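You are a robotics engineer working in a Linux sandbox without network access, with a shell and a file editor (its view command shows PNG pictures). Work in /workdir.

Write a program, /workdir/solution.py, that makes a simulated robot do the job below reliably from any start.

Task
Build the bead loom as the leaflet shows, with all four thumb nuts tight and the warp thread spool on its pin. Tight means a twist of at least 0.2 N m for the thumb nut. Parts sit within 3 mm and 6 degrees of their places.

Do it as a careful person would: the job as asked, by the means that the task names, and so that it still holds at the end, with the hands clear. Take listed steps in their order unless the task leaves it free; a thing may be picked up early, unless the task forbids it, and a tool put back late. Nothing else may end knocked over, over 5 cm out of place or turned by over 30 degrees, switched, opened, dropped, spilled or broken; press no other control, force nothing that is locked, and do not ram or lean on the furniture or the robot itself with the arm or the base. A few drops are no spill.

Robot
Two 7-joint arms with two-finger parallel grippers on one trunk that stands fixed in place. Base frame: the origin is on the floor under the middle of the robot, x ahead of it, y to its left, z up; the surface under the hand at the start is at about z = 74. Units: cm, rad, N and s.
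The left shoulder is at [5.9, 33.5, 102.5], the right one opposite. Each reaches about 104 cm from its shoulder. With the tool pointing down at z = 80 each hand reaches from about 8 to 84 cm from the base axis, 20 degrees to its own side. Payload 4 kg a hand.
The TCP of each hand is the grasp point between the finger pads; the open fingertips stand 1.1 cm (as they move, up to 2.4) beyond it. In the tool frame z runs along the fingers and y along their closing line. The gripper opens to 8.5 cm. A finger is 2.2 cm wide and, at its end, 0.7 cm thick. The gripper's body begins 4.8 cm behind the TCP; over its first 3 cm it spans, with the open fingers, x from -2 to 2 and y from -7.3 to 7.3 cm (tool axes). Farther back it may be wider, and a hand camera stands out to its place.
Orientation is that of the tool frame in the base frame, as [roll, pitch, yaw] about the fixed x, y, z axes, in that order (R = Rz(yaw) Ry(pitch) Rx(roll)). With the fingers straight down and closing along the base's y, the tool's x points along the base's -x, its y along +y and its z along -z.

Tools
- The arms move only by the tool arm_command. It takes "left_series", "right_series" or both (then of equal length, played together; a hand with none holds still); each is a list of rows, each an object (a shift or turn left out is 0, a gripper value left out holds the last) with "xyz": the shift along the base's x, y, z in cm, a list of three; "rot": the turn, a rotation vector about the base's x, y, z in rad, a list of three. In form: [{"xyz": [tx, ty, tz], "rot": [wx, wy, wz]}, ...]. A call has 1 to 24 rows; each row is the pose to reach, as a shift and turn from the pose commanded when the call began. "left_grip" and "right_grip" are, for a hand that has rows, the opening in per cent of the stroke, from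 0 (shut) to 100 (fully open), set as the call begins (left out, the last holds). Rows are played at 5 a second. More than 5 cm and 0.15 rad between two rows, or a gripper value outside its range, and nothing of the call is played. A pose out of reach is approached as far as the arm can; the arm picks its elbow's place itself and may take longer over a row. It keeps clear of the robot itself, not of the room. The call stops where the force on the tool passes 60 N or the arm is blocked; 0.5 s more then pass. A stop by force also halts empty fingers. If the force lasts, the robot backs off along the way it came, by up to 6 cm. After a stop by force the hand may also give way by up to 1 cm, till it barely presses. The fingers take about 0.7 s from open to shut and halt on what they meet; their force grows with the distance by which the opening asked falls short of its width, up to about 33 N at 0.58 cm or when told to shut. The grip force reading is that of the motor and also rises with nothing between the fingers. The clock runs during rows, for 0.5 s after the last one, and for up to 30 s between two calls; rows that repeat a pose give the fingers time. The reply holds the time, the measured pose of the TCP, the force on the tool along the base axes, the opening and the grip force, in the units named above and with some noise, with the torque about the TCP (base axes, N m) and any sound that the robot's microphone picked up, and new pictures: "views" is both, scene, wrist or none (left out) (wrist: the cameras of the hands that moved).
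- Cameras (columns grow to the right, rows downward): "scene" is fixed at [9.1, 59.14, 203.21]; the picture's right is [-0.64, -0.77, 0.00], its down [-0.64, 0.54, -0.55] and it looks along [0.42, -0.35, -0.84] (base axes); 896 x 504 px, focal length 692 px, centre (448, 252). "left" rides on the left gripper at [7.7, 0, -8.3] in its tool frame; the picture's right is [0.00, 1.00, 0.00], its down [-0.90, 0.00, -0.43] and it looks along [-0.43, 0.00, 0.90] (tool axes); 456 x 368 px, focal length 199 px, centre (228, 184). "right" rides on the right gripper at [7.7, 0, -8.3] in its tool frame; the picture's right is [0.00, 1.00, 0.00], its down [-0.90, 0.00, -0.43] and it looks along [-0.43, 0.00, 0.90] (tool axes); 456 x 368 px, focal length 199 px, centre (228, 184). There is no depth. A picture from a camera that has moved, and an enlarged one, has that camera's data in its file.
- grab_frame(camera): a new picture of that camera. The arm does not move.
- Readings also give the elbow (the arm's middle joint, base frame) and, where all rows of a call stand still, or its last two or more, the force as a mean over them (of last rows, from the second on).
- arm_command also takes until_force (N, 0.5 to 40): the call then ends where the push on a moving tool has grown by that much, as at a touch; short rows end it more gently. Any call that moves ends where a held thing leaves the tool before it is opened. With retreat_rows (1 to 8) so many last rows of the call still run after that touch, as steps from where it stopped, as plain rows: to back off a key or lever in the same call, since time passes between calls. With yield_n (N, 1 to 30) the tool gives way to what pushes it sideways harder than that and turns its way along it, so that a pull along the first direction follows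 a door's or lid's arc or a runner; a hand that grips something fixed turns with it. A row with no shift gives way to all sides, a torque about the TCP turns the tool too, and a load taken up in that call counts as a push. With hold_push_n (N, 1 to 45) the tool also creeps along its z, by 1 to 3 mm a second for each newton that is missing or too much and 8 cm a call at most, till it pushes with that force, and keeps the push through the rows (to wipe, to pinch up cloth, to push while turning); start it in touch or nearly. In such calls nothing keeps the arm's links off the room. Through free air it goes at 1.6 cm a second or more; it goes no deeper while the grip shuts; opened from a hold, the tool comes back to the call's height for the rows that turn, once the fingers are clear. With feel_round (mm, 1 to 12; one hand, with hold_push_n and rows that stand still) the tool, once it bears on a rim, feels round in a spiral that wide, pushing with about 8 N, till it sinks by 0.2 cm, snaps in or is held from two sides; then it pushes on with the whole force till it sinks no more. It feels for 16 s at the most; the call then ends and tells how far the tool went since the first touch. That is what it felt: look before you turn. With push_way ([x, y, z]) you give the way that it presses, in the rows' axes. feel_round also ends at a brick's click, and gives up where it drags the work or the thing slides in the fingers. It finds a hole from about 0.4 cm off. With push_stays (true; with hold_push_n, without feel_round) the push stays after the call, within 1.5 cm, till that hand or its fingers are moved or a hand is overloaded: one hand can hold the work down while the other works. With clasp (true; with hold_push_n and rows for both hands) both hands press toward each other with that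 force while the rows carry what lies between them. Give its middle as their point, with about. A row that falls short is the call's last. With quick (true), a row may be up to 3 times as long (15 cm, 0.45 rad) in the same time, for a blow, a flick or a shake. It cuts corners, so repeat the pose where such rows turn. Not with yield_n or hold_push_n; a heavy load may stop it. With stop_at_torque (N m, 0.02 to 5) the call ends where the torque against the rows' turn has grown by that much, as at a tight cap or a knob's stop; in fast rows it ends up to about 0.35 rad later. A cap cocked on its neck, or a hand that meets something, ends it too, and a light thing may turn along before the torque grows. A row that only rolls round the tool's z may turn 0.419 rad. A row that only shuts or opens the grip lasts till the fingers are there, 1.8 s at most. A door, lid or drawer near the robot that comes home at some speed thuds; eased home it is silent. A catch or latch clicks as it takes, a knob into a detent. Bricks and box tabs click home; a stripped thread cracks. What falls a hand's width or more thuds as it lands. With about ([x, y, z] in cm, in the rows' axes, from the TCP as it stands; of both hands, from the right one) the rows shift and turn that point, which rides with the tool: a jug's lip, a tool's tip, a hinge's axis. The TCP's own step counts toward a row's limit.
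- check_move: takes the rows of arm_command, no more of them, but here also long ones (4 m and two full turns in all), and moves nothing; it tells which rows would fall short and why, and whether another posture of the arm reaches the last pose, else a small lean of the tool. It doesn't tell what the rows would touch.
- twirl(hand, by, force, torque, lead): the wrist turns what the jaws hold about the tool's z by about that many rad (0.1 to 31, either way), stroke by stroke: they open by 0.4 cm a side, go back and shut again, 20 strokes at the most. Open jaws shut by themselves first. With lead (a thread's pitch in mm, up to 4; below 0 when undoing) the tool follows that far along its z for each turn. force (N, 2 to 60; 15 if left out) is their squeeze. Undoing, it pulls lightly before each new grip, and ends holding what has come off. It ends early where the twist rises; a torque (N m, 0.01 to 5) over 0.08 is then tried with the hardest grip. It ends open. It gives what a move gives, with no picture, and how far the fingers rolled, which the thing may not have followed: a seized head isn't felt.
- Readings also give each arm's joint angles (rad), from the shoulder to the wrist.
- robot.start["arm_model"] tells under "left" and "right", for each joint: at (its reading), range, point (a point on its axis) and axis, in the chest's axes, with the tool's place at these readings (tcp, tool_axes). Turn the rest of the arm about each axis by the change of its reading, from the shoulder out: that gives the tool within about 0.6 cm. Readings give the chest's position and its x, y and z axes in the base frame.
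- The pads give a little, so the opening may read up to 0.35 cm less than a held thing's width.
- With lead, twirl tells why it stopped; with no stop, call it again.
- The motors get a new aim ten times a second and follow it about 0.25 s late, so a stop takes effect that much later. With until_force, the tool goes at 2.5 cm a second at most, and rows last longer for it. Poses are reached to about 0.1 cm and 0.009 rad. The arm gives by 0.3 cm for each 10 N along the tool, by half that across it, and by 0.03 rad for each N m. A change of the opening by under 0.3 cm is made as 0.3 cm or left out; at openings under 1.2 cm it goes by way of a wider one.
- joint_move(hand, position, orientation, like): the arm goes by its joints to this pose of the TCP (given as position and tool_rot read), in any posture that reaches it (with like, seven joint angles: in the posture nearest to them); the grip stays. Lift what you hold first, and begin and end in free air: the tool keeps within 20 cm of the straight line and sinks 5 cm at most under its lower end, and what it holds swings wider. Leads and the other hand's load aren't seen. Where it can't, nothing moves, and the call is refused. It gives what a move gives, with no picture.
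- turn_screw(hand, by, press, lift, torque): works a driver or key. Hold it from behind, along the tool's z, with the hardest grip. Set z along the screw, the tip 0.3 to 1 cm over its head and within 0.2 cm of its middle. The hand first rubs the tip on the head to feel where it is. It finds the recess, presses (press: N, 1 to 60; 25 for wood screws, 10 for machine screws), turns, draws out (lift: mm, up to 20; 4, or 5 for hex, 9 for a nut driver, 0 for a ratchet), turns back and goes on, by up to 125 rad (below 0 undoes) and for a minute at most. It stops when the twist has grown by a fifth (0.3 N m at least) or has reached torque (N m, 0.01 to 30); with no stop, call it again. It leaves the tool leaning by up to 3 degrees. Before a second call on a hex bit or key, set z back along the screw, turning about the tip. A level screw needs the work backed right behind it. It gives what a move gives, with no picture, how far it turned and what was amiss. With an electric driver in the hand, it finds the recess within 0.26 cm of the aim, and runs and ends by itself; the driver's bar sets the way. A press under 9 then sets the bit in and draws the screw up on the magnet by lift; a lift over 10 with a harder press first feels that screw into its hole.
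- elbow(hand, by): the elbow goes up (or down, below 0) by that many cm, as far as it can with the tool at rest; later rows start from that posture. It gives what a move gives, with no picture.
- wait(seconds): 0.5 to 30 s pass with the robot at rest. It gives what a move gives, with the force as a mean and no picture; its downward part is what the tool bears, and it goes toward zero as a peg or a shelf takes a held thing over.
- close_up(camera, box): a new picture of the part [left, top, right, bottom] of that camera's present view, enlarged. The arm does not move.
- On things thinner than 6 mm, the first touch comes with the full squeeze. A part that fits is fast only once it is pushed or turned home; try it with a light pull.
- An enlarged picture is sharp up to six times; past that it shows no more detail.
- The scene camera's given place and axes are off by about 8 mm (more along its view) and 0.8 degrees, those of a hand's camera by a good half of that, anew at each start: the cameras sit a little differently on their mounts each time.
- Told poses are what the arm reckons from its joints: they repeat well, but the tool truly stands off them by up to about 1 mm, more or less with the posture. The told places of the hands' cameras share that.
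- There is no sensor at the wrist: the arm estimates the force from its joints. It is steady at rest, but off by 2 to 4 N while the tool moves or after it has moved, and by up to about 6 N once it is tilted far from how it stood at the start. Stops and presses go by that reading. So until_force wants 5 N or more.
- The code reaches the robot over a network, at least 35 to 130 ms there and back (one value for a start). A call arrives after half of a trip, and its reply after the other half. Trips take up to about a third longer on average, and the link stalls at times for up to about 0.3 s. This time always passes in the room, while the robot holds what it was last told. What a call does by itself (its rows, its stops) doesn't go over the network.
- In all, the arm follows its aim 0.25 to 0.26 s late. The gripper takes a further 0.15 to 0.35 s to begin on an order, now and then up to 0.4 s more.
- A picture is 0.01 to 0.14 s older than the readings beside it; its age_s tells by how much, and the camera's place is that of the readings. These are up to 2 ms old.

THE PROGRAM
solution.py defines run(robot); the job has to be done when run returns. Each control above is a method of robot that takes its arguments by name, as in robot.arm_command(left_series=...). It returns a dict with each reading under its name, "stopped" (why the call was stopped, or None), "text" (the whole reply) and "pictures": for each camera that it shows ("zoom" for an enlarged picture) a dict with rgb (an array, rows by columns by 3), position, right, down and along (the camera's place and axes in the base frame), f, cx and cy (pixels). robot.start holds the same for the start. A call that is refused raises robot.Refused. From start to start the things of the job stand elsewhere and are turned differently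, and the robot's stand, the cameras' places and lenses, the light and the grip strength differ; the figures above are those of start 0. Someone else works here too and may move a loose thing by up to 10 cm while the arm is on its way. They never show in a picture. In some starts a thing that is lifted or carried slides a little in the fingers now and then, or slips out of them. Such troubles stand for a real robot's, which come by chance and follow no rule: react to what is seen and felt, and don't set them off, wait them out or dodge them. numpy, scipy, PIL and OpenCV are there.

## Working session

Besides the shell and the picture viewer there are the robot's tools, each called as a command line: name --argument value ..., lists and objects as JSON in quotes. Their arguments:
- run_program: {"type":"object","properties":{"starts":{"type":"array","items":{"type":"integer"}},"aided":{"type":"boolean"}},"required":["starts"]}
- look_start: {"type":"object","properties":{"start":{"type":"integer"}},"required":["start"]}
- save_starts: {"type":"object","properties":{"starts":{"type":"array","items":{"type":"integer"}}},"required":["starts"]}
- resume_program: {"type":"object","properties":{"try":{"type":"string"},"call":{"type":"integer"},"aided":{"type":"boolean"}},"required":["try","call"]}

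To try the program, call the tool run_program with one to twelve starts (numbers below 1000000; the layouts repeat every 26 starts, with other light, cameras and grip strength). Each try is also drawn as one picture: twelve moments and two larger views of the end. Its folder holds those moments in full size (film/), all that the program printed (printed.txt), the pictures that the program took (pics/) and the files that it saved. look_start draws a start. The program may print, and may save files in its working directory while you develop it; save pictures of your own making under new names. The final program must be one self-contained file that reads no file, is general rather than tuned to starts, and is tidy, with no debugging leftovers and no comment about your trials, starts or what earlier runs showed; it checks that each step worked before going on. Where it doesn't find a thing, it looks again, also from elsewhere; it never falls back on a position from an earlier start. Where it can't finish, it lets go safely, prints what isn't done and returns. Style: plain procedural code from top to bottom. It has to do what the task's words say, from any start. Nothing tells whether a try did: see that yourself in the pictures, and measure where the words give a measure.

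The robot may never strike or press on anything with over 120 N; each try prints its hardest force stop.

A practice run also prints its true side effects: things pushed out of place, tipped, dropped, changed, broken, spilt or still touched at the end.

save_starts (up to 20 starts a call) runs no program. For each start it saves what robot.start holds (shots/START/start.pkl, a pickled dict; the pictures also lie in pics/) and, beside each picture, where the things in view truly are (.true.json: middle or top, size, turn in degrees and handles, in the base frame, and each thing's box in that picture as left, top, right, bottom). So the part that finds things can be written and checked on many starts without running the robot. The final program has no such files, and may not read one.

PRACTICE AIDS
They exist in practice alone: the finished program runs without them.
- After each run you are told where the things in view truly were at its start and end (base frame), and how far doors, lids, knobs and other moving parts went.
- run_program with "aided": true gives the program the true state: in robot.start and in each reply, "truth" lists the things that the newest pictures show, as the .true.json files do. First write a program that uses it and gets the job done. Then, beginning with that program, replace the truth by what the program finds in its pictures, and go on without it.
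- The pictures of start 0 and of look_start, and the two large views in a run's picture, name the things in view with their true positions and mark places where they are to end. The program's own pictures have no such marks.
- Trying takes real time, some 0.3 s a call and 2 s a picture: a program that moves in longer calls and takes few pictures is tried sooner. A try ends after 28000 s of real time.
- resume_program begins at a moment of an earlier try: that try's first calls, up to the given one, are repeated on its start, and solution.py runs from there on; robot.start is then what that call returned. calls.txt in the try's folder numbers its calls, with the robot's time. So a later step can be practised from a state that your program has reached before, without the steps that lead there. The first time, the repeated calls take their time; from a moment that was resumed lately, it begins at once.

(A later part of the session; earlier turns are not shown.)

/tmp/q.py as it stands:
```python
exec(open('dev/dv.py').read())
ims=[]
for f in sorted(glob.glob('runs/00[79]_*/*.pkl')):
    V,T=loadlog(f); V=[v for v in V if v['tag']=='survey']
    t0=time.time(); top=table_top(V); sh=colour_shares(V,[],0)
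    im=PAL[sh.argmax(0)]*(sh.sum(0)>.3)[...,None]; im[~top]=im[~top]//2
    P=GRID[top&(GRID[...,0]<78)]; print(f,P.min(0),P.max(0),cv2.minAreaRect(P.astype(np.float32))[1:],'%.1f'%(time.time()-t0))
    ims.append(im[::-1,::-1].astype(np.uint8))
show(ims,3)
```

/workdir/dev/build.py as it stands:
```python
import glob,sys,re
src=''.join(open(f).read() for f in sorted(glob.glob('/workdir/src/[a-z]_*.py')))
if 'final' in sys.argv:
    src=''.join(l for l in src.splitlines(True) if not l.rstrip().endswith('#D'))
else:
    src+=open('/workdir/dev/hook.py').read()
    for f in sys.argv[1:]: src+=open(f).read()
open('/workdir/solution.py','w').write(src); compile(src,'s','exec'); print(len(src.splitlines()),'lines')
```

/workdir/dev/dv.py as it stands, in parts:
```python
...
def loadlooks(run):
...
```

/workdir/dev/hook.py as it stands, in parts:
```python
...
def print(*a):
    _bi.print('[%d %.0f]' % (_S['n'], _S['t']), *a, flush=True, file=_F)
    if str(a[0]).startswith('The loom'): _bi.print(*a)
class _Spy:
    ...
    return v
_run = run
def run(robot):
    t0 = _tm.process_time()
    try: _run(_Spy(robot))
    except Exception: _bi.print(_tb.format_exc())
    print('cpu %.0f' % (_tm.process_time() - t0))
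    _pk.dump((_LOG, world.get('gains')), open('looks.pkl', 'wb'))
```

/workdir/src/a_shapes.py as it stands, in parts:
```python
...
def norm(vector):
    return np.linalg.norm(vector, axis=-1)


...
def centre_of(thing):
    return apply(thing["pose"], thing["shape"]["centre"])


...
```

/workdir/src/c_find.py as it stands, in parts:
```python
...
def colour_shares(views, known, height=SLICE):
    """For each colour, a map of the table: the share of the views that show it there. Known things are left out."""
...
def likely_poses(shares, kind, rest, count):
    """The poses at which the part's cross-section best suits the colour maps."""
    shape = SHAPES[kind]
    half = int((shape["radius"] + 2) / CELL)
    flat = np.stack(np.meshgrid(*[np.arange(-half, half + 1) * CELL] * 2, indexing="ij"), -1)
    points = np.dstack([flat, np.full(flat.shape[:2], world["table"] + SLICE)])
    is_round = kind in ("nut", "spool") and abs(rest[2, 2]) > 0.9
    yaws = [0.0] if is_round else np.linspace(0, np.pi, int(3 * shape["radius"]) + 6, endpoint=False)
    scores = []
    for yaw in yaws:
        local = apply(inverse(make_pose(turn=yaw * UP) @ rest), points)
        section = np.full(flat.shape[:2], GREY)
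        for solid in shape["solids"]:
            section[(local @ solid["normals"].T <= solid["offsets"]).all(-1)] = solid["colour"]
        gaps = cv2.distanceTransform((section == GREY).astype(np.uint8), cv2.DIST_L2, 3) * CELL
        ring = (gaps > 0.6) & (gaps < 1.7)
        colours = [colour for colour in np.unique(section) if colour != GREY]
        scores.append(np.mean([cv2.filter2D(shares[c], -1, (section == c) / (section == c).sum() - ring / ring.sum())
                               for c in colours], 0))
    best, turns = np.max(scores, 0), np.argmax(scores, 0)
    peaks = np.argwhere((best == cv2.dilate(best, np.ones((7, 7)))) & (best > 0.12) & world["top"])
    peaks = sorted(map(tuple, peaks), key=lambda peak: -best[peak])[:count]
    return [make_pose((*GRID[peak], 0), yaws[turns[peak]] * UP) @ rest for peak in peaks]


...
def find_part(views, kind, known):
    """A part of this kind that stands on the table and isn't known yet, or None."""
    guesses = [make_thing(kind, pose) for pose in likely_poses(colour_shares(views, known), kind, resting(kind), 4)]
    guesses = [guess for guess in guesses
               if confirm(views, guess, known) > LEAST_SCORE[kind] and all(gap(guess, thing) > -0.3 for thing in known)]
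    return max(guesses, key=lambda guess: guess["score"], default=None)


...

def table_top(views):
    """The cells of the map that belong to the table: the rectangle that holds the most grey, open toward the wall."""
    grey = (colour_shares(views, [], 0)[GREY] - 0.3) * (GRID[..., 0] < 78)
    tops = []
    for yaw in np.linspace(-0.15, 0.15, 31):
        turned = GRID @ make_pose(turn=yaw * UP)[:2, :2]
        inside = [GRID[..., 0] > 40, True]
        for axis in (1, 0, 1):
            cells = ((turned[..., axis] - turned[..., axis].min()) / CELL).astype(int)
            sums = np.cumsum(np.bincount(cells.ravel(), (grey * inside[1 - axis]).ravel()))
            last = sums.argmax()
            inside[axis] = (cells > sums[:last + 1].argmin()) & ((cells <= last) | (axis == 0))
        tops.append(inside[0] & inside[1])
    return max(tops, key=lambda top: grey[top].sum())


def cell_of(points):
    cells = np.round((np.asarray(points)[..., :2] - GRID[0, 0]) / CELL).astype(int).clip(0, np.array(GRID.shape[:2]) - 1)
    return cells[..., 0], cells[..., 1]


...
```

View /tmp/a.png

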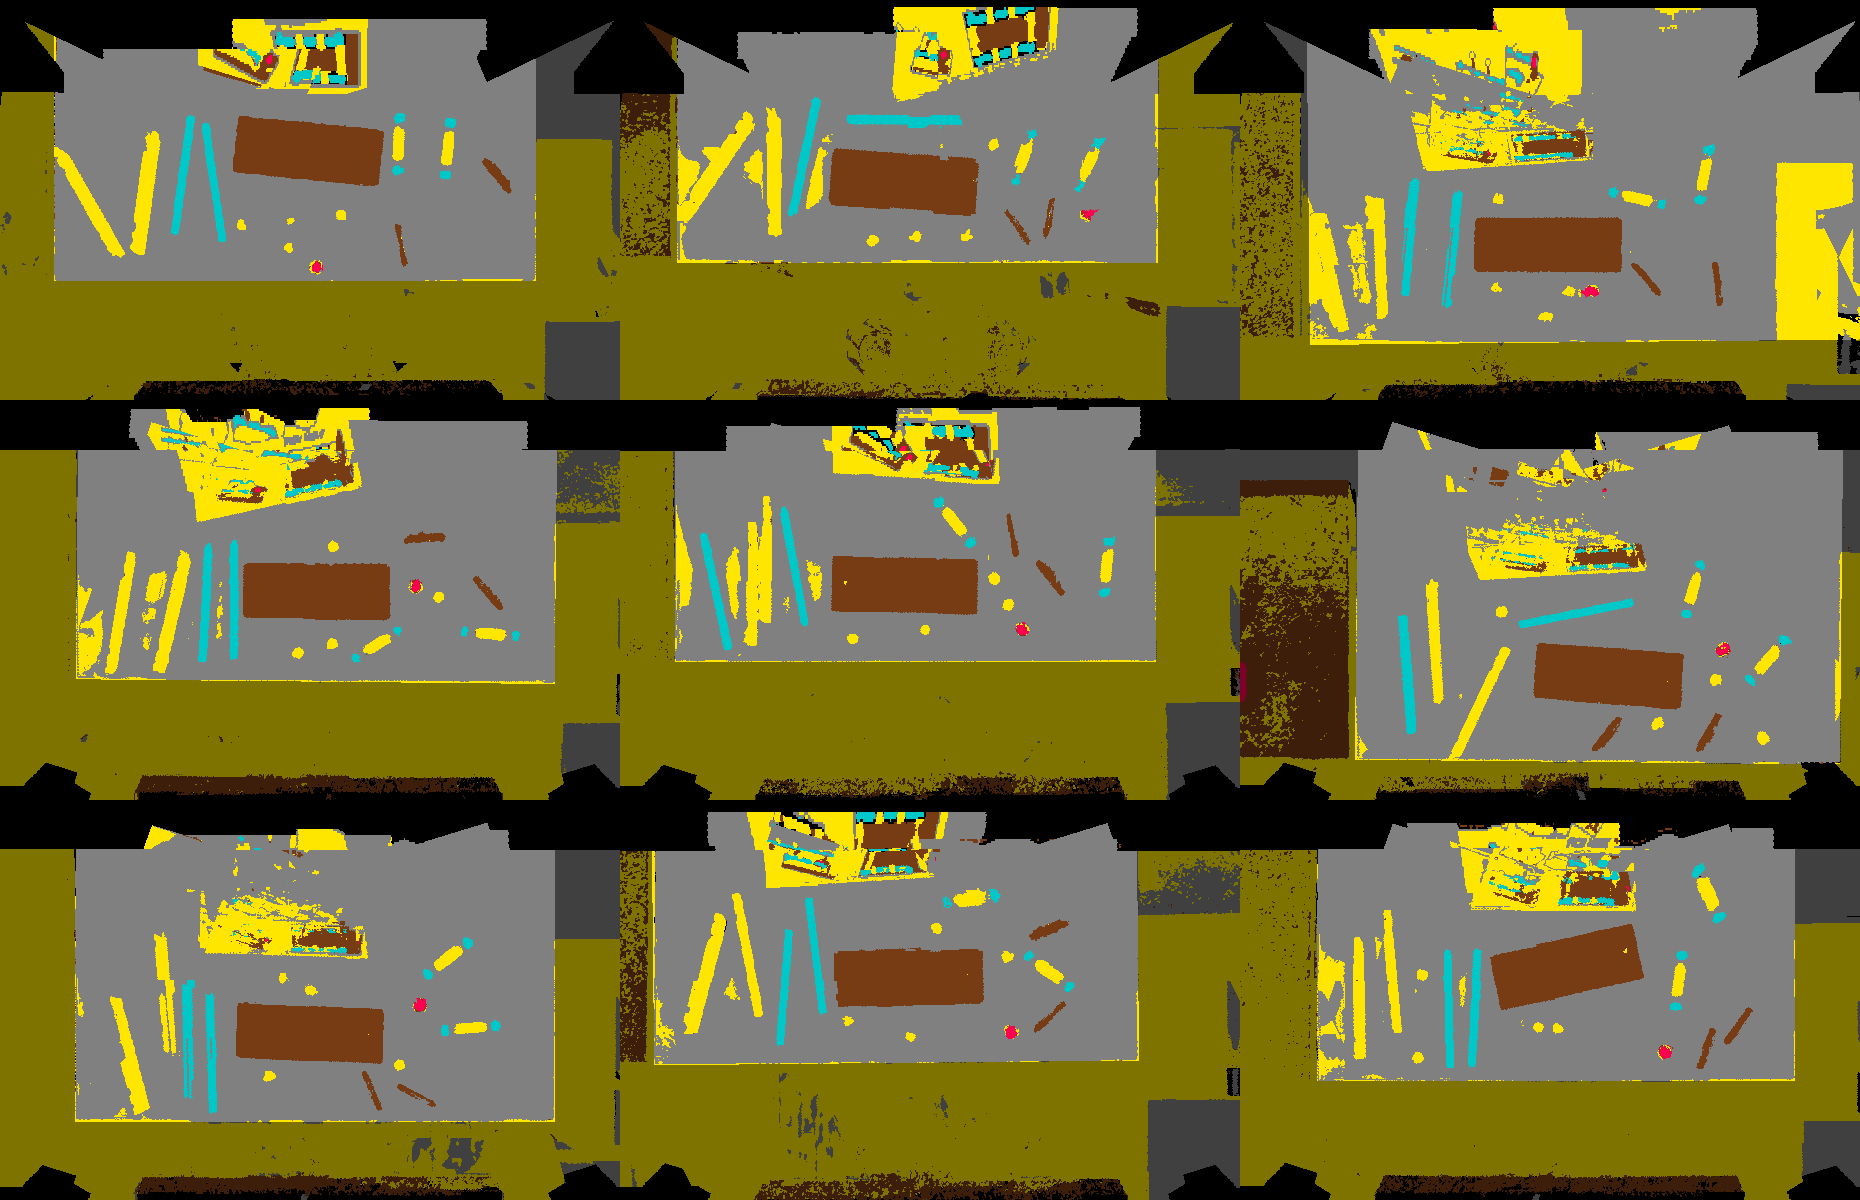

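```bash
cd /workdir; cat > dev/ed.py <<'E'
def sub(f,a,b,n=1):
    s=open(f).read(); assert s.count(a)>=1,(f,a); open(f,'w').write(s.replace(a,b,n))
def cut(f,start,end,new):
    s=open(f).read(); i=s.index(start); j=s.index(end,i) if end else len(s); open(f,'w').write(s[:i]+new+s[j:])
import glob
A,B,C,D,E,F=[(glob.glob('/workdir/src/%s_*.py'%k)+[None])[0] for k in 'abcdef']
E
python3 - <<'E'
exec(open('dev/ed.py').read())
cut(C,'def table_top','def cell_of','''def table_top(views, base):
    """The cells of the map that belong to the table: the grey rectangle round the base."""
    def stretch(shares, cell):
        grey = cv2.morphologyEx((shares > 0.2).astype(np.uint8), cv2.MORPH_CLOSE, np.ones((int(7 / CELL) | 1, 1))).ravel()
        runs = np.cumsum(np.diff(grey, prepend=0) != 0)
        return runs == runs[cell]

    grey = colour_shares(views, [base], 0)[GREY]
    row, column = cell_of(centre_of(base))
    across = stretch(grey[max(row - int(20 / CELL), 0):row + int(8 / CELL)].mean(0), column)
    return np.outer(stretch(grey[:, across].mean(1), row), across)


''')
sub(F,'table_top(views)','table_top(views, base)')
E
sed -i 's/top=table_top(V)/top=table_top(V,[t for t in T if t["kind"]=="base"][0])/; s/&(GRID\[...,0\]<78)//' /tmp/q.py; python3 /tmp/q.py
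```

```text
runs/007_start22/log.pkl [ 44.75 -75.  ] [110.    66.25] ((141.25, 65.25), 90.0) 0.9
runs/007_start4/log.pkl [ 49.25 -54.5 ] [106.75  65.5 ] ((57.49999237060547, 119.99998474121094), -0.0) 0.8
runs/007_start9/log.pkl [ 29.5  -54.25] [114.75  65.75] ((120.0, 85.25), 90.0) 0.8
runs/009_start12/log.pkl [ 44.25 -65.5 ] [109.5   60.75] ((126.25, 65.25), 90.0) 1.0
runs/009_start13/log.pkl [ 49.5 -63.5] [114.75  66.  ] ((129.5, 65.25), 90.0) 1.0
runs/009_start25/log.pkl [ 24.25 -70.25] [106.75  51.  ] ((82.49998474121094, 121.24998474121094), -0.0) 1.0
runs/009_start3/log.pkl [ 34.   -58.75] [106.  61.] ((119.75, 72.0), 90.0) 1.0
runs/009_start6/log.pkl [ 49. -59.] [107.25  71.25] ((130.25, 58.25), 90.0) 1.0
runs/009_start8/log.pkl [ 44.5 -75. ] [107.75  60.5 ] ((135.5, 63.25), 90.0) 1.0
```

```bash
cd /workdir; python3 - <<'E'
exec(open('dev/ed.py').read())
sub(C,'''    across = stretch(grey[max(row - int(20 / CELL), 0):row + int(8 / CELL)].mean(0), column)
    return np.outer(stretch(grey[:, across].mean(1), row), across)
''','''    deep = stretch(grey[:, column - int(40 / CELL):column + int(40 / CELL)].mean(1) - 0.2, row)
    return np.outer(deep, stretch(grey[deep][:int(25 / CELL)].mean(0), column))
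''')
sub(C,'''(best > 0.12) & world["top"])''','''(best > 0.12) & world["top"])''')
E
python3 /tmp/q.py;  cat > /tmp/q2.py <<'E'
exec(open('dev/dv.py').read())
for s in (9,19):
  L=loadlooks('010_start%d'%s)
  S=[l for l in L if l['view']['tool'][2,3]>103][:10]
  V=[l['view'] for l in S]; base=S[0]['T'][0]
  world['top']=top=table_top(V,base); P=GRID[top]; print(P.min(0),P.max(0))
  p=find_part(V,'side',S[0]['T']); print(p and (centre_of(p),p['score']))
E
python3 /tmp/q2.py
```

```text
runs/007_start22/log.pkl [ 74.  -15.5] [81.75 21.  ] ((36.5, 7.75), 90.0) 0.9
runs/007_start4/log.pkl [68.   -9.25] [75.5 27.5] ((36.75, 7.5), 90.0) 0.9
runs/007_start9/log.pkl [ 29.5  -54.25] [101.5  66. ] ((120.25, 72.0), 90.0) 0.9
runs/009_start12/log.pkl [ 44.75 -64.25] [109.25  60.75] ((125.0, 64.5), 90.0) 1.0
runs/009_start13/log.pkl [66.   -9.75] [74.5 27. ] ((36.75, 8.5), 90.0) 1.0
runs/009_start25/log.pkl [ 24.5  -70.25] [106.75  51.  ] ((121.25, 82.25), 90.0) 0.8
runs/009_start3/log.pkl [ 34.5  -58.75] [106.  61.] ((119.75, 71.5), 90.0) 0.7
runs/009_start6/log.pkl [ 49.25 -59.  ] [104.5   71.25] ((130.25, 55.25), 90.0) 0.7
runs/009_start8/log.pkl [ 44.75 -66.5 ] [105.75  60.5 ] ((60.99999237060547, 126.99998474121094), -0.0) 0.7
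[ 29.5 -54. ] [114.75  66.25]
(array([46.994, 56.747, 76.   ]), np.float64(0.9160386503643017))
[ 51.   -19.25] [63.25 17.25]
None
```

```bash
cd /workdir; python3 - <<'E'
exec(open('dev/ed.py').read())
cut(C,'def table_top','def cell_of','''def table_top(views, base):
    """The cells of the map that belong to the table: the grey rectangle round the base."""
    def stretch(marks, cell):
        marks = cv2.morphologyEx(marks.astype(np.uint8), cv2.MORPH_CLOSE, np.ones((int(7 / CELL) | 1, 1))).ravel()
        runs = np.cumsum(np.diff(marks, prepend=0) != 0)
        return runs == runs[cell]

    grey = colour_shares(views, [], 0)[GREY] > 0.6
    grey[norm(GRID - centre_of(base)[:2]) < 16] = True
    row, column = cell_of(centre_of(base))
    deep = stretch(grey[:, np.abs(GRID[0, :, 1] - centre_of(base)[1]) < 40].mean(1) > 0.3, row)
    return np.outer(deep, stretch(grey[deep][:int(25 / CELL)].mean(0) > 0.15, column))


''')
E
python3 /tmp/q.py; python3 /tmp/q2.py
```

```text
runs/007_start22/log.pkl [ 44.75 -54.  ] [110.    66.25] ((120.25, 65.25), 90.0) 0.9
runs/007_start4/log.pkl [ 50.   -54.25] [106.75  65.5 ] ((56.74999237060547, 119.74998474121094), -0.0) 0.8
runs/007_start9/log.pkl [ 29.5  -54.25] [114.75  55.75] ((109.99998474121094, 85.24998474121094), 90.0) 0.9
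runs/009_start12/log.pkl [ 45.   -58.75] [109.5  60.5] ((119.24998474121094, 64.49998474121094), 90.0) 1.1
runs/009_start13/log.pkl [ 49.75 -54.  ] [114.75  66.  ] ((120.0, 65.0), 90.0) 1.0
runs/009_start25/log.pkl [ 24.75 -70.25] [106.75  50.75] ((120.99998474121094, 81.99998474121094), 90.0) 1.0
runs/009_start3/log.pkl [ 34.75 -58.5 ] [106.  61.] ((119.5, 71.25), 90.0) 1.0
runs/009_start6/log.pkl [ 49.5 -49.5] [105.    71.25] ((120.75, 55.5), 90.0) 1.0
runs/009_start8/log.pkl [ 44.75 -58.75] [107.5  60.5] ((119.24998474121094, 62.74999237060547), 90.0) 0.6
[ 29.5 -54. ] [114.75  66.25]
(array([46.994, 56.747, 76.   ]), np.float64(0.9160386503643017))
[ 34.5 -59. ] [114.75  61.  ]
None
```

```bash
cd /workdir; python3 - <<'E'
exec(open('dev/ed.py').read())
s=open('dev/hook.py').read()
s=s.replace("""    if str(a[0]).startswith('The loom'): _bi.print(*a)""","""    if str(a[0]).startswith('The loom'): _bi.print(*a)""")
s=s.replace("""_run = run
""","""_cc = colour_cast
def colour_cast(pictures):
    _S.setdefault('survey', []).append(pictures)
    return _cc(pictures)
_run = run
""").replace("_pk.dump((_LOG, world.get('gains')), open('looks.pkl', 'wb'))","_pk.dump((_LOG, world.get('gains')), open('looks.pkl', 'wb')); _pk.dump(_S.get('survey'), open('survey.pkl', 'wb'))")
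open('dev/hook.py','w').write(s)
E
python3 dev/build.py; python3 -m pyflakes solution.py 2>/dev/null | head; python3 dev/t12.py 0 5 2>&1 | cut -c1-400
```

```text
1553 lines
0 n14 clear-nut drag-4,0 siL0.0 siL0.9 roR0.0 [relay roller r4.5 [80. -1.]>[79. -1.]] roL1.8 brR0.0 brR0.9 raL0.0!0.6 raL0.4 nuL0.0 nuL0.0 nuR0.0 [relay nut l1.4 [82. 13.]>[71. 25.]] nuL0.0 spR0.4 4s
5 n14 siL0.4 siL0.4 roR0.4 [relay roller r4.5 [ 84. -28.]>[ 83. -27.]] roR2.2 brR0.4 brR1.8 raL0.0 raL0.0 nuL0.0 [relay nut r0.0 [ 53. -27.]>[ 51. -15.]] nuL0.0 nuR0.0 [relay nut l0.9 [78.  8.]>[55.  5.]] nuL0.0 spR0.0 3s
```

run_program --starts '[26,27,29,31,33,35,36,37,40,41,42,43]' --aided true

```text
start 26: the program ran to its end; ended at 652 s after 335 calls; force stops 0; side effects: none; picture: runs/013_start26/film.png
truly, at the start (base frame, cm): loom base middle [65.6, 1.3, 77.9], turned -85.0 degrees; loom side middle [63.3, 36.5, 76.0], turned 0.0 degrees; loom top rail middle [64.3, 24.1, 74.6], turned 177.0 degrees; warp roller middle [80.4, -1.4, 75.3], turned -176.0 degrees; spring bridge middle [54.2, -42.2, 75.7], turned -25.0 degrees; loom side middle [78.6, 47.3, 76.0], turned -166.0 degrees; loom top rail middle [73.9, 31.1, 74.6], turned 173.0 degrees; warp roller middle [66.2, -30.9, 75.3], turned 15.0 degrees; spring bridge middle [46.9, -20.5, 75.7], turned 11.0 degrees; warp thread spool middle [73.8, -24.2, 76.6], turned -24.0 degrees; thumb nut middle [49.5, 8.8, 74.8], turned -166.0 degrees; thumb nut middle [81.8, 12.6, 74.8], turned -27.0 degrees; thumb nut middle [52.9, 18.9, 74.8], turned 171.0 degrees; thumb nut middle [51.7, -11.3, 74.8], turned 74.0 degrees
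truly, at the end (base frame, cm): loom base middle [62.4, 1.0, 77.9], turned -89.0 degrees; loom side middle [66.9, 3.9, 77.8], turned -89.0 degrees; loom top rail middle [73.1, 8.9, 74.6], turned 91.0 degrees; warp roller middle [62.3, 16.3, 79.3], turned -89.0 degrees; spring bridge middle [62.3, 13.0, 80.3], turned -89.0 degrees; loom side middle [57.9, 3.7, 77.8], turned 91.0 degrees; loom top rail middle [67.1, 27.0, 74.6], turned -177.0 degrees; warp roller middle [62.6, -8.7, 79.3], turned 91.0 degrees; spring bridge middle [62.7, -5.4, 80.3], turned -89.0 degrees; warp thread spool middle [73.8, -24.2, 76.6], turned -24.0 degrees; thumb nut middle [81.8, 12.6, 74.8], turned -27.0 degrees; thumb nut middle [51.7, -11.3, 74.8], turned 74.0 degrees
The loom isn't finished: a rail couldn't be fitted.

start 27: the program ran to its end; ended at 1111 s after 471 calls; force stops 0; side effects: none; picture: runs/013_start27/film.png
truly, at the start (base frame, cm): loom base middle [62.8, 9.9, 77.9], turned -93.0 degrees; loom side middle [60.9, 44.8, 76.0], turned -2.0 degrees; loom top rail middle [68.3, 33.7, 74.6], turned 2.0 degrees; warp roller middle [76.0, -16.6, 75.3], turned 126.0 degrees; spring bridge middle [74.7, -37.5, 75.7], turned -67.0 degrees; loom side middle [65.0, 57.9, 76.0], turned 171.0 degrees; loom top rail middle [65.6, 38.5, 74.6], turned 1.0 degrees; warp roller middle [77.3, -1.7, 75.3], turned 156.0 degrees; spring bridge middle [60.7, -18.4, 75.7], turned -59.0 degrees; warp thread spool middle [49.4, -16.7, 76.6], turned -20.0 degrees; thumb nut middle [48.5, 24.8, 74.8], turned -58.0 degrees; thumb nut middle [76.4, 16.4, 74.8], turned -85.0 degrees; thumb nut middle [81.8, 12.0, 74.8], turned 160.0 degrees; thumb nut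 middle [49.3, 13.1, 74.8], turned -26.0 degrees
truly, at the end (base frame, cm): loom base middle [62.8, 10.0, 77.9], turned -93.0 degrees; loom side middle [67.5, 12.5, 77.8], turned -93.0 degrees; loom top rail middle [67.4, 12.4, 80.4], turned 87.0 degrees; warp roller middle [63.6, 25.2, 79.3], turned 87.0 degrees; spring bridge middle [62.5, 3.6, 80.3], turned -93.0 degrees; loom side middle [58.5, 13.0, 77.8], turned 87.0 degrees; loom top rail middle [58.5, 13.0, 80.4], turned -93.0 degrees; warp roller middle [62.4, 0.3, 79.3], turned 87.0 degrees; spring bridge middle [63.4, 22.0, 80.3], turned -93.0 degrees; warp thread spool middle [49.4, -16.7, 76.6], turned -20.0 degrees; thumb nut middle [51.0, 9.0, 74.8], turned 171.0 degrees; thumb nut middle [76.4, 16.4, 74.8], turned -85.0 degrees; thumb nut middle [81.8, 12.0, 74.8], turned 160.0 degrees; thumb nut middle [67.6, 17.0, 81.8], turned 85.0 degrees
The loom isn't finished: a nut couldn't be fitted.

start 29: the program ran to its end; ended at 1470 s after 465 calls; force stops 0; side effects: none; picture: runs/013_start29/film.png
truly, at the start (base frame, cm): loom base middle [56.2, 2.5, 77.9], turned -92.0 degrees; loom side middle [65.3, 37.9, 76.0], turned 5.0 degrees; loom top rail middle [54.6, 32.7, 74.6], turned -179.0 degrees; warp roller middle [74.7, -31.7, 75.3], turned -142.0 degrees; spring bridge middle [40.9, -24.3, 75.7], turned 151.0 degrees; loom side middle [51.0, 46.9, 76.0], turned -165.0 degrees; loom top rail middle [51.1, 26.9, 74.6], turned 2.0 degrees; warp roller middle [57.8, -37.4, 75.3], turned -175.0 degrees; spring bridge middle [42.2, -13.1, 75.7], turned 114.0 degrees; warp thread spool middle [63.3, -25.0, 76.6], turned -179.0 degrees; thumb nut middle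 [69.6, 9.3, 74.8], turned 27.0 degrees; thumb nut middle [66.8, 2.1, 74.8], turned -51.0 degrees; thumb nut middle [45.8, 12.7, 74.8], turned 103.0 degrees; thumb nut middle [48.6, -19.9, 74.8], turned -148.0 degrees; loom leaflet middle [84.8, 8.5, 87.3], turned -91.0 degrees
truly, at the end (base frame, cm): loom base middle [56.1, 2.7, 77.9], turned -92.0 degrees; loom side middle [60.8, 5.4, 77.8], turned -92.0 degrees; loom top rail middle [51.8, 5.6, 80.4], turned 89.0 degrees; warp roller middle [56.6, 18.0, 79.3], turned -92.0 degrees; spring bridge middle [56.1, -3.6, 80.3], turned 88.0 degrees; loom side middle [51.8, 5.6, 77.8], turned 89.0 degrees; loom top rail middle [60.7, 5.4, 80.4], turned -91.0 degrees; warp roller middle [56.0, -6.9, 79.3], turned -92.0 degrees; spring bridge middle [56.5, 14.8, 80.3], turned 88.0 degrees; warp thread spool middle [63.3, -25.0, 76.6], turned -179.0 degrees; thumb nut middle [51.8, 10.1, 81.8], turned 125.0 degrees; thumb nut middle [45.0, 3.0, 74.8], turned 124.0 degrees; thumb nut middle [60.6, 0.8, 81.8], turned 154.0 degrees
The loom isn't finished: a nut couldn't be fitted.

start 31: the program ran to its end; ended at 1958 s after 481 calls; force stops 0; side effects: none; picture: runs/013_start31/film.png
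truly, at the start (base frame, cm): loom base middle [65.5, 8.5, 77.9], turned -86.0 degrees; loom side middle [76.8, 42.6, 76.0], turned 11.0 degrees; loom top rail middle [64.1, 33.7, 74.6], turned 172.0 degrees; warp roller middle [64.4, -33.8, 75.3], turned 21.0 degrees; spring bridge middle [62.5, -16.3, 75.7], turned 79.0 degrees; loom side middle [69.2, 50.1, 76.0], turned 1.0 degrees; loom top rail middle [61.2, 55.7, 74.6], turned 8.0 degrees; warp roller middle [84.3, -27.9, 75.3], turned -169.0 degrees; spring bridge middle [78.6, -2.5, 75.7], turned -22.0 degrees; warp thread spool middle [51.3, -5.5, 76.6], turned 85.0 degrees; thumb nut middle [78.1, 8.1, 74.8], turned 21.0 degrees; thumb nut middle [58.6, -22.0, 74.8], turned -73.0 degrees; thumb nut middle [53.1, -26.8, 74.8], turned 172.0 degrees; thumb nut middle [53.8, 9.0, 74.8], turned -28.0 degrees
truly, at the end (base frame, cm): loom base middle [65.5, 9.3, 77.9], turned -85.0 degrees; loom side middle [60.7, 11.7, 77.8], turned -85.0 degrees; loom top rail middle [69.8, 12.4, 80.4], turned 95.0 degrees; warp roller middle [66.3, -0.4, 79.3], turned 94.0 degrees; spring bridge middle [66.1, 2.9, 80.3], turned 94.0 degrees; loom side middle [69.7, 12.4, 77.8], turned -85.0 degrees; loom top rail middle [60.7, 11.6, 80.4], turned -86.0 degrees; warp roller middle [64.3, 24.5, 79.3], turned 94.0 degrees; spring bridge middle [64.6, 21.2, 80.3], turned -85.0 degrees; warp thread spool middle [66.7, -5.9, 78.4], turned 70.0 degrees; thumb nut middle [60.4, 16.1, 81.8], turned 124.0 degrees; thumb nut middle [69.4, 16.9, 81.8], turned 43.0 degrees; thumb nut middle [61.2, 7.2, 81.8], turned -88.0 degrees; thumb nut middle [70.1, 7.9, 81.8], turned 63.0 degrees
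The loom is built.

start 33: the program ran to its end; ended at 654 s after 336 calls; force stops 0; side effects: none; picture: runs/013_start33/film.png
truly, at the start (base frame, cm): loom base middle [66.2, 2.3, 77.9], turned 96.0 degrees; loom side middle [62.8, 34.7, 76.0], turned -1.0 degrees; loom top rail middle [65.2, 23.5, 74.6], turned 0.0 degrees; warp roller middle [75.0, -26.9, 75.3], turned -81.0 degrees; spring bridge middle [53.0, -29.3, 75.7], turned -119.0 degrees; loom side middle [61.7, 48.9, 76.0], turned -33.0 degrees; loom top rail middle [63.6, 29.3, 74.6], turned -1.0 degrees; warp roller middle [83.5, -32.7, 75.3], turned 90.0 degrees; spring bridge middle [49.9, -11.3, 75.7], turned -124.0 degrees; warp thread spool middle [63.1, -43.7, 76.6], turned 121.0 degrees; thumb nut middle [80.5, 3.3, 74.8], turned 176.0 degrees; thumb nut middle [52.3, -0.2, 74.8], turned 64.0 degrees; thumb nut middle [54.6, 13.6, 74.8], turned -166.0 degrees; thumb nut middle [49.6, 18.7, 74.8], turned 141.0 degrees
truly, at the end (base frame, cm): loom base middle [64.4, 2.0, 77.9], turned 98.0 degrees; loom side middle [69.4, -0.1, 77.8], turned -82.0 degrees; loom top rail middle [75.1, 4.9, 74.6], turned -82.0 degrees; warp roller middle [66.6, -13.2, 79.3], turned -82.0 degrees; spring bridge middle [63.6, 8.4, 80.3], turned -82.0 degrees; loom side middle [60.3, -1.4, 77.8], turned -82.0 degrees; loom top rail middle [75.1, 25.0, 74.6], turned -59.0 degrees; warp roller middle [63.1, 11.7, 79.3], turned 98.0 degrees; warp thread spool middle [63.1, -43.7, 76.6], turned 121.0 degrees; thumb nut middle [80.5, 3.3, 74.8], turned 176.0 degrees; thumb nut middle [52.3, -0.2, 74.8], turned 64.0 degrees; thumb nut middle [51.0, 13.0, 74.8], turned -170.0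 degrees; thumb nut middle [49.6, 18.7, 74.8], turned 141.0 degrees
The loom isn't finished: a rail couldn't be fitted.

start 35: the program ran to its end; ended at 1769 s after 415 calls; force stops 0; side effects: none; picture: runs/013_start35/film.png
truly, at the start (base frame, cm): loom base middle [53.8, 3.1, 77.9], turned -90.0 degrees; loom side middle [50.7, 45.1, 76.0], turned 2.0 degrees; loom top rail middle [52.8, 27.2, 74.6], turned -6.0 degrees; warp roller middle [70.8, -35.6, 75.3], turned 80.0 degrees; spring bridge middle [44.2, -39.1, 75.7], turned -84.0 degrees; loom side middle [47.1, 56.7, 76.0], turned -166.0 degrees; loom top rail middle [55.6, 38.2, 74.6], turned -5.0 degrees; warp roller middle [65.1, -19.3, 75.3], turned 167.0 degrees; spring bridge middle [45.2, -21.4, 75.7], turned 131.0 degrees; warp thread spool middle [42.2, -7.7, 76.6], turned 102.0 degrees; thumb nut middle [43.5, 16.1, 74.8], turned 170.0 degrees; thumb nut middle [36.0, 3.4, 74.8], turned -55.0 degrees; thumb nut middle [65.3, 15.7, 74.8], turned -26.0 degrees; thumb nut middle [42.3, -2.2, 74.8], turned 104.0 degrees; loom leaflet middle [83.0, 13.6, 87.3], turned -86.0 degrees
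truly, at the end (base frame, cm): loom base middle [53.7, 3.4, 77.9], turned -90.0 degrees; loom side middle [58.3, 6.2, 77.8], turned -90.0 degrees; loom top rail middle [58.2, 6.2, 80.4], turned -90.0 degrees; warp roller middle [53.8, -6.2, 79.3], turned 90.0 degrees; spring bridge middle [53.7, -2.9, 80.3], turned -90.0 degrees; loom side middle [49.3, 6.3, 77.8], turned 90.0 degrees; loom top rail middle [49.3, 6.3, 80.4], turned 90.0 degrees; warp roller middle [53.8, 18.8, 79.3], turned 90.0 degrees; spring bridge middle [53.7, 15.4, 80.3], turned 90.0 degrees; warp thread spool middle [53.7, -11.7, 78.4], turned 100.0 degrees; thumb nut middle [49.2, 10.7, 81.8], turned -101.0 degrees; thumb nut middle [49.2, 1.7, 81.8], turned 46.0 degrees; thumb nut middle [58.2, 10.7, 81.8], turned 61.0 degrees; thumb nut middle [58.2, 1.7, 81.8], turned -148.0 degrees
The loom is built.

start 36: the program ran to its end; ended at 1223 s after 395 calls; force stops 0; side effects: none; picture: runs/013_start36/film.png
truly, at the start (base frame, cm): loom base middle [68.4, 7.3, 77.9], turned -86.0 degrees; loom side middle [73.8, 43.8, 76.0], turned 1.0 degrees; loom top rail middle [67.4, 29.7, 74.6], turned -2.0 degrees; warp roller middle [73.0, -35.5, 75.3], turned -105.0 degrees; spring bridge middle [73.8, -19.7, 75.7], turned 95.0 degrees; loom side middle [70.2, 52.4, 76.0], turned -169.0 degrees; loom top rail middle [75.9, 35.5, 74.6], turned 3.0 degrees; warp roller middle [82.3, -17.7, 75.3], turned -1.0 degrees; spring bridge middle [61.1, -30.2, 75.7], turned 179.0 degrees; warp thread spool middle [83.4, 5.7, 76.6], turned -135.0 degrees; thumb nut middle [55.5, -7.8, 74.8], turned -17.0 degrees; thumb nut middle [82.7, 17.1, 74.8], turned -4.0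 degrees; thumb nut middle [56.1, -0.6, 74.8], turned 156.0 degrees; thumb nut middle [59.8, -17.7, 74.8], turned 90.0 degrees
truly, at the end (base frame, cm): loom base middle [65.9, 7.9, 77.9], turned -89.0 degrees; loom side middle [70.4, 10.8, 77.8], turned -90.0 degrees; loom top rail middle [70.3, 10.8, 80.4], turned -89.0 degrees; warp roller middle [66.0, -1.7, 79.3], turned -89.0 degrees; spring bridge middle [65.9, 1.6, 80.3], turned 91.0 degrees; loom side middle [61.4, 10.7, 77.8], turned 91.0 degrees; loom top rail middle [61.3, 10.7, 80.4], turned -90.0 degrees; warp roller middle [65.8, 23.2, 79.3], turned -89.0 degrees; spring bridge middle [65.8, 19.9, 80.3], turned 91.0 degrees; warp thread spool middle [83.4, 5.7, 76.6], turned -135.0 degrees; thumb nut middle [55.5, -7.8, 74.8], turned -17.0 degrees; thumb nut middle [82.7, 17.1, 74.8], turned -4.0 degrees; thumb nut middle [70.4, 6.2, 81.8], turned 163.0 degrees; thumb nut middle [59.8, -17.7, 74.8], turned 90.0 degrees
The loom isn't finished: a nut couldn't be fitted.

start 37: the program ran to its end; ended at 450 s after 193 calls; force stops 0; side effects: none; picture: runs/013_start37/film.png
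truly, at the start (base frame, cm): loom base middle [59.1, -2.8, 77.9], turned -88.0 degrees; loom side middle [55.8, 31.7, 76.0], turned 0.0 degrees; loom top rail middle [57.4, 18.4, 74.6], turned -1.0 degrees; warp roller middle [54.1, -28.6, 75.3], turned 97.0 degrees; spring bridge middle [52.4, -38.1, 75.7], turned -59.0 degrees; loom side middle [58.4, 44.3, 76.0], turned 147.0 degrees; loom top rail middle [63.8, 26.7, 74.6], turned -179.0 degrees; warp roller middle [69.6, -30.0, 75.3], turned 53.0 degrees; spring bridge middle [70.5, -43.9, 75.7], turned -136.0 degrees; warp thread spool middle [53.7, -45.6, 76.6], turned -26.0 degrees; thumb nut middle [45.3, 12.0, 74.8], turned 24.0 degrees; thumb nut middle [73.3, -21.1, 74.8], turned -163.0 degrees; thumb nut middle [74.3, -11.6, 74.8], turned -42.0 degrees; thumb nut middle [47.5, -14.2, 74.8], turned 147.0 degrees
truly, at the end (base frame, cm): loom base middle [59.2, -2.8, 77.9], turned -88.0 degrees; loom side middle [63.6, 0.2, 77.8], turned -88.0 degrees; loom top rail middle [57.4, 18.4, 74.6], turned -1.0 degrees; warp roller middle [54.1, -28.6, 75.3], turned 97.0 degrees; spring bridge middle [52.4, -38.1, 75.7], turned -59.0 degrees; loom side middle [57.6, 42.6, 74.8], turned 145.0 degrees; loom top rail middle [63.8, 26.7, 74.6], turned -179.0 degrees; warp roller middle [69.6, -30.0, 75.3], turned 53.0 degrees; spring bridge middle [70.5, -43.9, 75.7], turned -136.0 degrees; warp thread spool middle [53.7, -45.6, 76.6], turned -26.0 degrees; thumb nut middle [45.3, 12.0, 74.8], turned 24.0 degrees; thumb nut middle [73.3, -21.1, 74.8], turned -163.0 degrees; thumb nut middle [74.3, -11.6, 74.8], turned -42.0 degrees; thumb nut middle [47.5, -14.2, 74.8], turned 147.0 degrees
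The loom isn't finished: a side couldn't be fitted.

start 40: the program ran to its end; ended at 1558 s after 428 calls; force stops 0; side effects: none; picture: runs/013_start40/film.png
truly, at the start (base frame, cm): loom base middle [63.8, 11.8, 77.9], turned -86.0 degrees; loom side middle [58.1, 47.2, 76.0], turned 180.0 degrees; loom top rail middle [60.2, 33.5, 74.6], turned 0.0 degrees; warp roller middle [78.2, 18.9, 75.3], turned -155.0 degrees; spring bridge middle [48.0, -11.0, 75.7], turned -11.0 degrees; loom side middle [63.3, 59.2, 76.0], turned 154.0 degrees; loom top rail middle [73.6, 41.5, 74.6], turned -5.0 degrees; warp roller middle [71.6, -29.7, 75.3], turned -13.0 degrees; spring bridge middle [48.0, 3.4, 75.7], turned 49.0 degrees; warp thread spool middle [58.6, -21.4, 76.6], turned 111.0 degrees; thumb nut middle [45.7, 17.3, 74.8], turned -83.0 degrees; thumb nut middle [48.2, 21.9, 74.8], turned 97.0 degrees; thumb nut middle [49.1, 27.9, 74.8], turned 166.0 degrees; thumb nut middle [59.9, -12.1, 74.8], turned -154.0 degrees
truly, at the end (base frame, cm): loom base middle [63.8, 12.1, 77.9], turned -86.0 degrees; loom side middle [68.1, 15.2, 77.8], turned 94.0 degrees; loom top rail middle [59.2, 14.6, 80.4], turned -86.0 degrees; warp roller middle [62.8, 27.4, 79.3], turned -86.0 degrees; spring bridge middle [63.0, 24.1, 80.3], turned 94.0 degrees; loom side middle [59.1, 14.6, 77.8], turned 94.0 degrees; loom top rail middle [68.1, 15.2, 80.4], turned -86.0 degrees; warp roller middle [64.5, 2.5, 79.3], turned -86.0 degrees; spring bridge middle [64.2, 5.8, 80.3], turned 94.0 degrees; warp thread spool middle [64.7, -3.0, 78.4], turned 171.0 degrees; thumb nut middle [59.4, 10.1, 81.8], turned 7.0 degrees; thumb nut middle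 [68.4, 10.7, 81.8], turned -111.0 degrees; thumb nut middle [67.8, 19.6, 81.8], turned -112.0 degrees; thumb nut middle [58.8, 19.1, 81.8], turned -45.0 degrees
The loom is built.

start 41: the program ran to its end; ended at 553 s after 276 calls; force stops 0; side effects: none; picture: runs/013_start41/film.png
truly, at the start (base frame, cm): loom base middle [63.5, -0.3, 77.9], turned -103.0 degrees; loom side middle [57.3, 53.7, 76.0], turned 161.0 degrees; loom top rail middle [58.7, 23.6, 74.6], turned -4.0 degrees; warp roller middle [79.4, -30.3, 75.3], turned 80.0 degrees; spring bridge middle [54.0, -23.9, 75.7], turned 87.0 degrees; loom side middle [57.5, 42.7, 76.0], turned 2.0 degrees; loom top rail middle [66.4, 35.7, 74.6], turned -9.0 degrees; warp roller middle [65.3, -29.8, 75.3], turned -174.0 degrees; spring bridge middle [48.7, -39.0, 75.7], turned 40.0 degrees; warp thread spool middle [57.4, -40.4, 76.6], turned -106.0 degrees; thumb nut middle [48.5, 7.8, 74.8], turned 61.0 degrees; thumb nut middle [59.5, 28.7, 74.8], turned 172.0 degrees; thumb nut middle [46.7, -5.7, 74.8], turned 179.0 degrees; thumb nut middle [46.1, -15.0, 74.8], turned -118.0 degrees
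truly, at the end (base frame, cm): loom base middle [63.5, -0.3, 77.9], turned -103.0 degrees; loom side middle [59.7, 3.4, 77.8], turned 77.0 degrees; loom top rail middle [63.1, 23.0, 74.6], turned -11.0 degrees; warp roller middle [67.0, 14.5, 79.3], turned 77.0 degrees; spring bridge middle [66.2, 11.3, 80.3], turned 77.0 degrees; loom side middle [68.5, 1.3, 77.8], turned -103.0 degrees; loom top rail middle [66.4, 35.7, 74.6], turned -9.0 degrees; warp roller middle [61.3, -9.8, 79.3], turned -103.0 degrees; warp thread spool middle [57.4, -40.4, 76.6], turned -106.0 degrees; thumb nut middle [48.5, 7.8, 74.8], turned 61.0 degrees; thumb nut middle [59.5, 28.7, 74.8], turned 172.0 degrees; thumb nut middle [46.7, -5.7, 74.8], turned 179.0 degrees; thumb nut middle [46.1, -15.0, 74.8], turned -118.0 degrees
The loom isn't finished: a rail couldn't be fitted.

start 42: the program ran to its end; ended at 545 s after 269 calls; force stops 0; side effects: none; picture: runs/013_start42/film.png
truly, at the start (base frame, cm): loom base middle [59.2, -0.1, 77.9], turned 92.0 degrees; loom side middle [56.1, 35.6, 76.0], turned 9.0 degrees; loom top rail middle [63.7, 24.4, 74.6], turned 3.0 degrees; warp roller middle [72.2, -8.2, 75.3], turned 159.0 degrees; spring bridge middle [47.7, -41.1, 75.7], turned 6.0 degrees; loom side middle [58.9, 45.2, 76.0], turned -164.0 degrees; loom top rail middle [60.2, 28.7, 74.6], turned 0.0 degrees; warp roller middle [71.4, -40.1, 75.3], turned -98.0 degrees; spring bridge middle [59.0, -28.1, 75.7], turned -59.0 degrees; warp thread spool middle [43.2, -31.1, 76.6], turned -73.0 degrees; thumb nut middle [79.2, 9.5, 74.8], turned 115.0 degrees; thumb nut middle [47.5, 14.3, 74.8], turned -45.0 degrees; thumb nut middle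 [46.3, -4.9, 74.8], turned -114.0 degrees; thumb nut middle [69.8, -24.1, 74.8], turned 123.0 degrees
truly, at the end (base frame, cm): loom base middle [59.2, -0.1, 77.9], turned 92.0 degrees; loom side middle [63.9, -2.8, 77.8], turned -88.0 degrees; loom top rail middle [71.0, 5.0, 74.6], turned -88.0 degrees; warp roller middle [58.9, 9.5, 79.3], turned 92.0 degrees; spring bridge middle [59.0, 6.3, 80.3], turned 92.0 degrees; loom side middle [54.8, -3.1, 77.8], turned 92.0 degrees; loom top rail middle [73.1, 23.0, 74.6], turned -42.0 degrees; warp roller middle [59.8, -15.4, 79.3], turned -88.0 degrees; spring bridge middle [59.7, -12.2, 80.3], turned -88.0 degrees; warp thread spool middle [43.2, -31.1, 76.6], turned -73.0 degrees; thumb nut middle [79.2, 9.5, 74.8], turned 115.0 degrees; thumb nut middle [47.5, 14.3, 74.8], turned -45.0 degrees; thumb nut middle [46.3, -4.9, 74.8], turned -114.0 degrees; thumb nut middle [69.8, -24.1, 74.8], turned 123.0 degrees
The loom isn't finished: a rail couldn't be fitted.

start 43: the program ran to its end; ended at 740 s after 386 calls; force stops 0; side effects: none; picture: runs/013_start43/film.png
truly, at the start (base frame, cm): loom base middle [67.6, 11.7, 77.9], turned -80.0 degrees; loom side middle [68.8, 45.2, 76.0], turned -172.0 degrees; loom top rail middle [65.2, 33.5, 74.6], turned 0.0 degrees; warp roller middle [80.3, -13.4, 75.3], turned -83.0 degrees; spring bridge middle [50.9, -25.6, 75.7], turned -61.0 degrees; loom side middle [62.8, 59.9, 76.0], turned 36.0 degrees; loom top rail middle [68.9, 37.6, 74.6], turned -2.0 degrees; warp roller middle [63.9, -19.5, 75.3], turned -147.0 degrees; spring bridge middle [79.6, -25.2, 75.7], turned 87.0 degrees; warp thread spool middle [64.4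, -33.5, 76.6], turned 111.0 degrees; thumb nut middle [48.0, 12.0, 74.8], turned 83.0 degrees; thumb nut middle [54.8, 10.5, 74.8], turned 174.0 degrees; thumb nut middle [50.3, -4.2, 74.8], turned -147.0 degrees; thumb nut middle [49.9, -10.9, 74.8], turned -160.0 degrees
truly, at the end (base frame, cm): loom base middle [67.8, 12.0, 77.9], turned -81.0 degrees; loom side middle [71.9, 15.6, 77.8], turned 99.0 degrees; loom top rail middle [71.8, 15.6, 80.4], turned -81.0 degrees; warp roller middle [65.5, 27.2, 79.3], turned -81.0 degrees; spring bridge middle [66.0, 23.9, 80.3], turned -81.0 degrees; loom side middle [63.0, 14.1, 77.8], turned -81.0 degrees; loom top rail middle [53.0, 28.9, 74.6], turned -81.0 degrees; warp thread spool middle [64.4, -33.5, 76.6], turned 111.0 degrees; thumb nut middle [54.8, 10.5, 74.8], turned 174.0 degrees; thumb nut middle [50.3, -4.2, 74.8], turned -147.0 degrees; thumb nut middle [49.9, -10.9, 74.8], turned -160.0 degrees
The loom isn't finished: a rail couldn't be fitted.
```

```bash
cd /workdir; for s in 26 27 29 31 33 35 36 37 40 41 42 43; do echo "== $s"; grep -h "Trying again\|SLID\|SOUND\|stopped\|NOT SEATED\|no free\|short\|cpu" runs/013_start$s/log.txt | cut -c1-150 | head -14; done
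```

```text
== 26
[234 466] Trying again: the base isn't where it was.
[255 502] Trying again: the base isn't where it was.
[274 536] Trying again: the base isn't where it was.
[292 570] Trying again: the base isn't where it was.
[310 603] Trying again: the base isn't where it was.
[328 636] Trying again: the base isn't where it was.
[335 652] cpu 75
== 27
[68 179]    NOT SEATED
[117 277]    stopped left [ 74.329 -16.571  87.098] stopped in row 4 (left hand): the held thing left the tool; the commanded pose is now the measured
[117 277] Trying again: the roller has slipped out of the fingers.
[231 486] Trying again: the base isn't where it was.
[252 524] Trying again: the base isn't where it was.
[256 533]    stopped left [66.989 33.    79.59 ] stopped in row 4 (left hand): the held thing left the tool; the commanded pose is now the measured on
[358 899] Trying again: the base isn't where it was.
[379 938] Trying again: the base isn't where it was.
[400 978] Trying again: the base isn't where it was.
[403 984]    SLID
[421 1016] Trying again: the base isn't where it was.
[442 1056] Trying again: the base isn't where it was.
[463 1094] Trying again: the base isn't where it was.
[471 1111] cpu 99
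== 29
[70 183]    NOT SEATED
[95 229]    NOT SEATED
[352 1263] Trying again: the base isn't where it was.
[373 1301] Trying again: the base isn't where it was.
[394 1339] Trying again: the base isn't where it was.
[415 1376] Trying again: the base isn't where it was.
[436 1415] Trying again: the base isn't where it was.
[457 1453] Trying again: the base isn't where it was.
[465 1470] cpu 81
== 31
[72 192]    NOT SEATED
[101 248]    NOT SEATED
[210 431]    SOUND ['heard: thud']
[210 431]    stopped left [70.318  7.063 90.99 ] stopped in row 3 (left hand): the held thing left the tool; the commanded pose is now the measured on
[210 431] Trying again: the left arm didn't get to where it was sent.
[244 494]    NOT SEATED
[363 1172]    SLID
[481 1958] cpu 62
== 33
[109 254] Trying again: the base isn't where it was.
[141 311]    NOT SEATED
[239 467] Trying again: the base isn't where it was.
[257 502] Trying again: the base isn't where it was.
[275 536] Trying again: the base isn't where it was.
[293 567] Trying again: the base isn't where it was.
[311 603] Trying again: the base isn't where it was.
[329 638] Trying again: the base isn't where it was.
[336 654] cpu 79
== 35
[89 220]    NOT SEATED
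[216 441] Trying again: the base isn't where it was.
[415 1769] cpu 65
== 36
[81 209]    NOT SEATED
[106 254]    NOT SEATED
[239 495]    NOT SEATED
[278 562] Trying again: the base isn't where it was.
[299 601] Trying again: the base isn't where it was.
[320 642] Trying again: the base isn't where it was.
[341 680] Trying again: the base isn't where it was.
[373 954]    twirl [70.37  6.24 83.64] it turns too hard, or the strokes slip, at about 0.22 N m ['fingers rolled: 7.714', 'strokes: 7', 'stopped: it 
[380 1194] Trying again: a nut doesn't get tight.
[394 1220] Trying again: the nut isn't where it was.
[395 1223] cpu 78
== 37
[68 180]    NOT SEATED
[76 196]    stopped left [58.5   44.179 88.33 ] stopped in row 6 (left hand): the held thing left the tool; the commanded pose is now the measured one
[76 196] Trying again: the side has slipped out of the fingers.
[193 450] cpu 72
== 40
[64 173]    short left [68.115 14.971 86.754] [-0.126 -0.043  0.505] [0.002 0.004 0.   ] [0.056, 1.044, -0.632, 0.888, 0.55, 1.342, 0.96]
[71 184]    NOT SEATED
[242 469] Trying again: the base isn't where it was.
[395 1494]    SOUND ['heard: thud']
[395 1494]    stopped right [66.433 -1.943 92.515] stopped in row 6 (right hand): the held thing left the tool; the commanded pose is now the measured
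[395 1494] Trying again: the right arm didn't get to where it was sent.
[428 1558] cpu 68
== 41
[66 174]    NOT SEATED
[91 219]    NOT SEATED
[189 378] Trying again: the base isn't where it was.
[205 411] Trying again: the base isn't where it was.
[221 443] Trying again: the base isn't where it was.
[237 474] Trying again: the base isn't where it was.
[253 506] Trying again: the base isn't where it was.
[269 538] Trying again: the base isn't where it was.
[276 553] cpu 72
== 42
[68 183]    NOT SEATED
[152 327]    SLID
[193 400] Trying again: the fingers didn't close on the rail.
[201 414] Trying again: the rail isn't where it was.
[222 455] Trying again: the base isn't where it was.
[241 492] Trying again: the base isn't where it was.
[261 528] Trying again: the base isn't where it was.
[269 544] cpu 65
== 43
[91 254] Trying again: the side doesn't go in.
[123 309]    NOT SEATED
[148 354]    NOT SEATED
[273 553] Trying again: the base isn't where it was.
[294 587] Trying again: the base isn't where it was.
[315 622] Trying again: the base isn't where it was.
[336 655] Trying again: the base isn't where it was.
[357 689] Trying again: the base isn't where it was.
[378 722] Trying again: the base isn't where it was.
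[386 740] cpu 75
```

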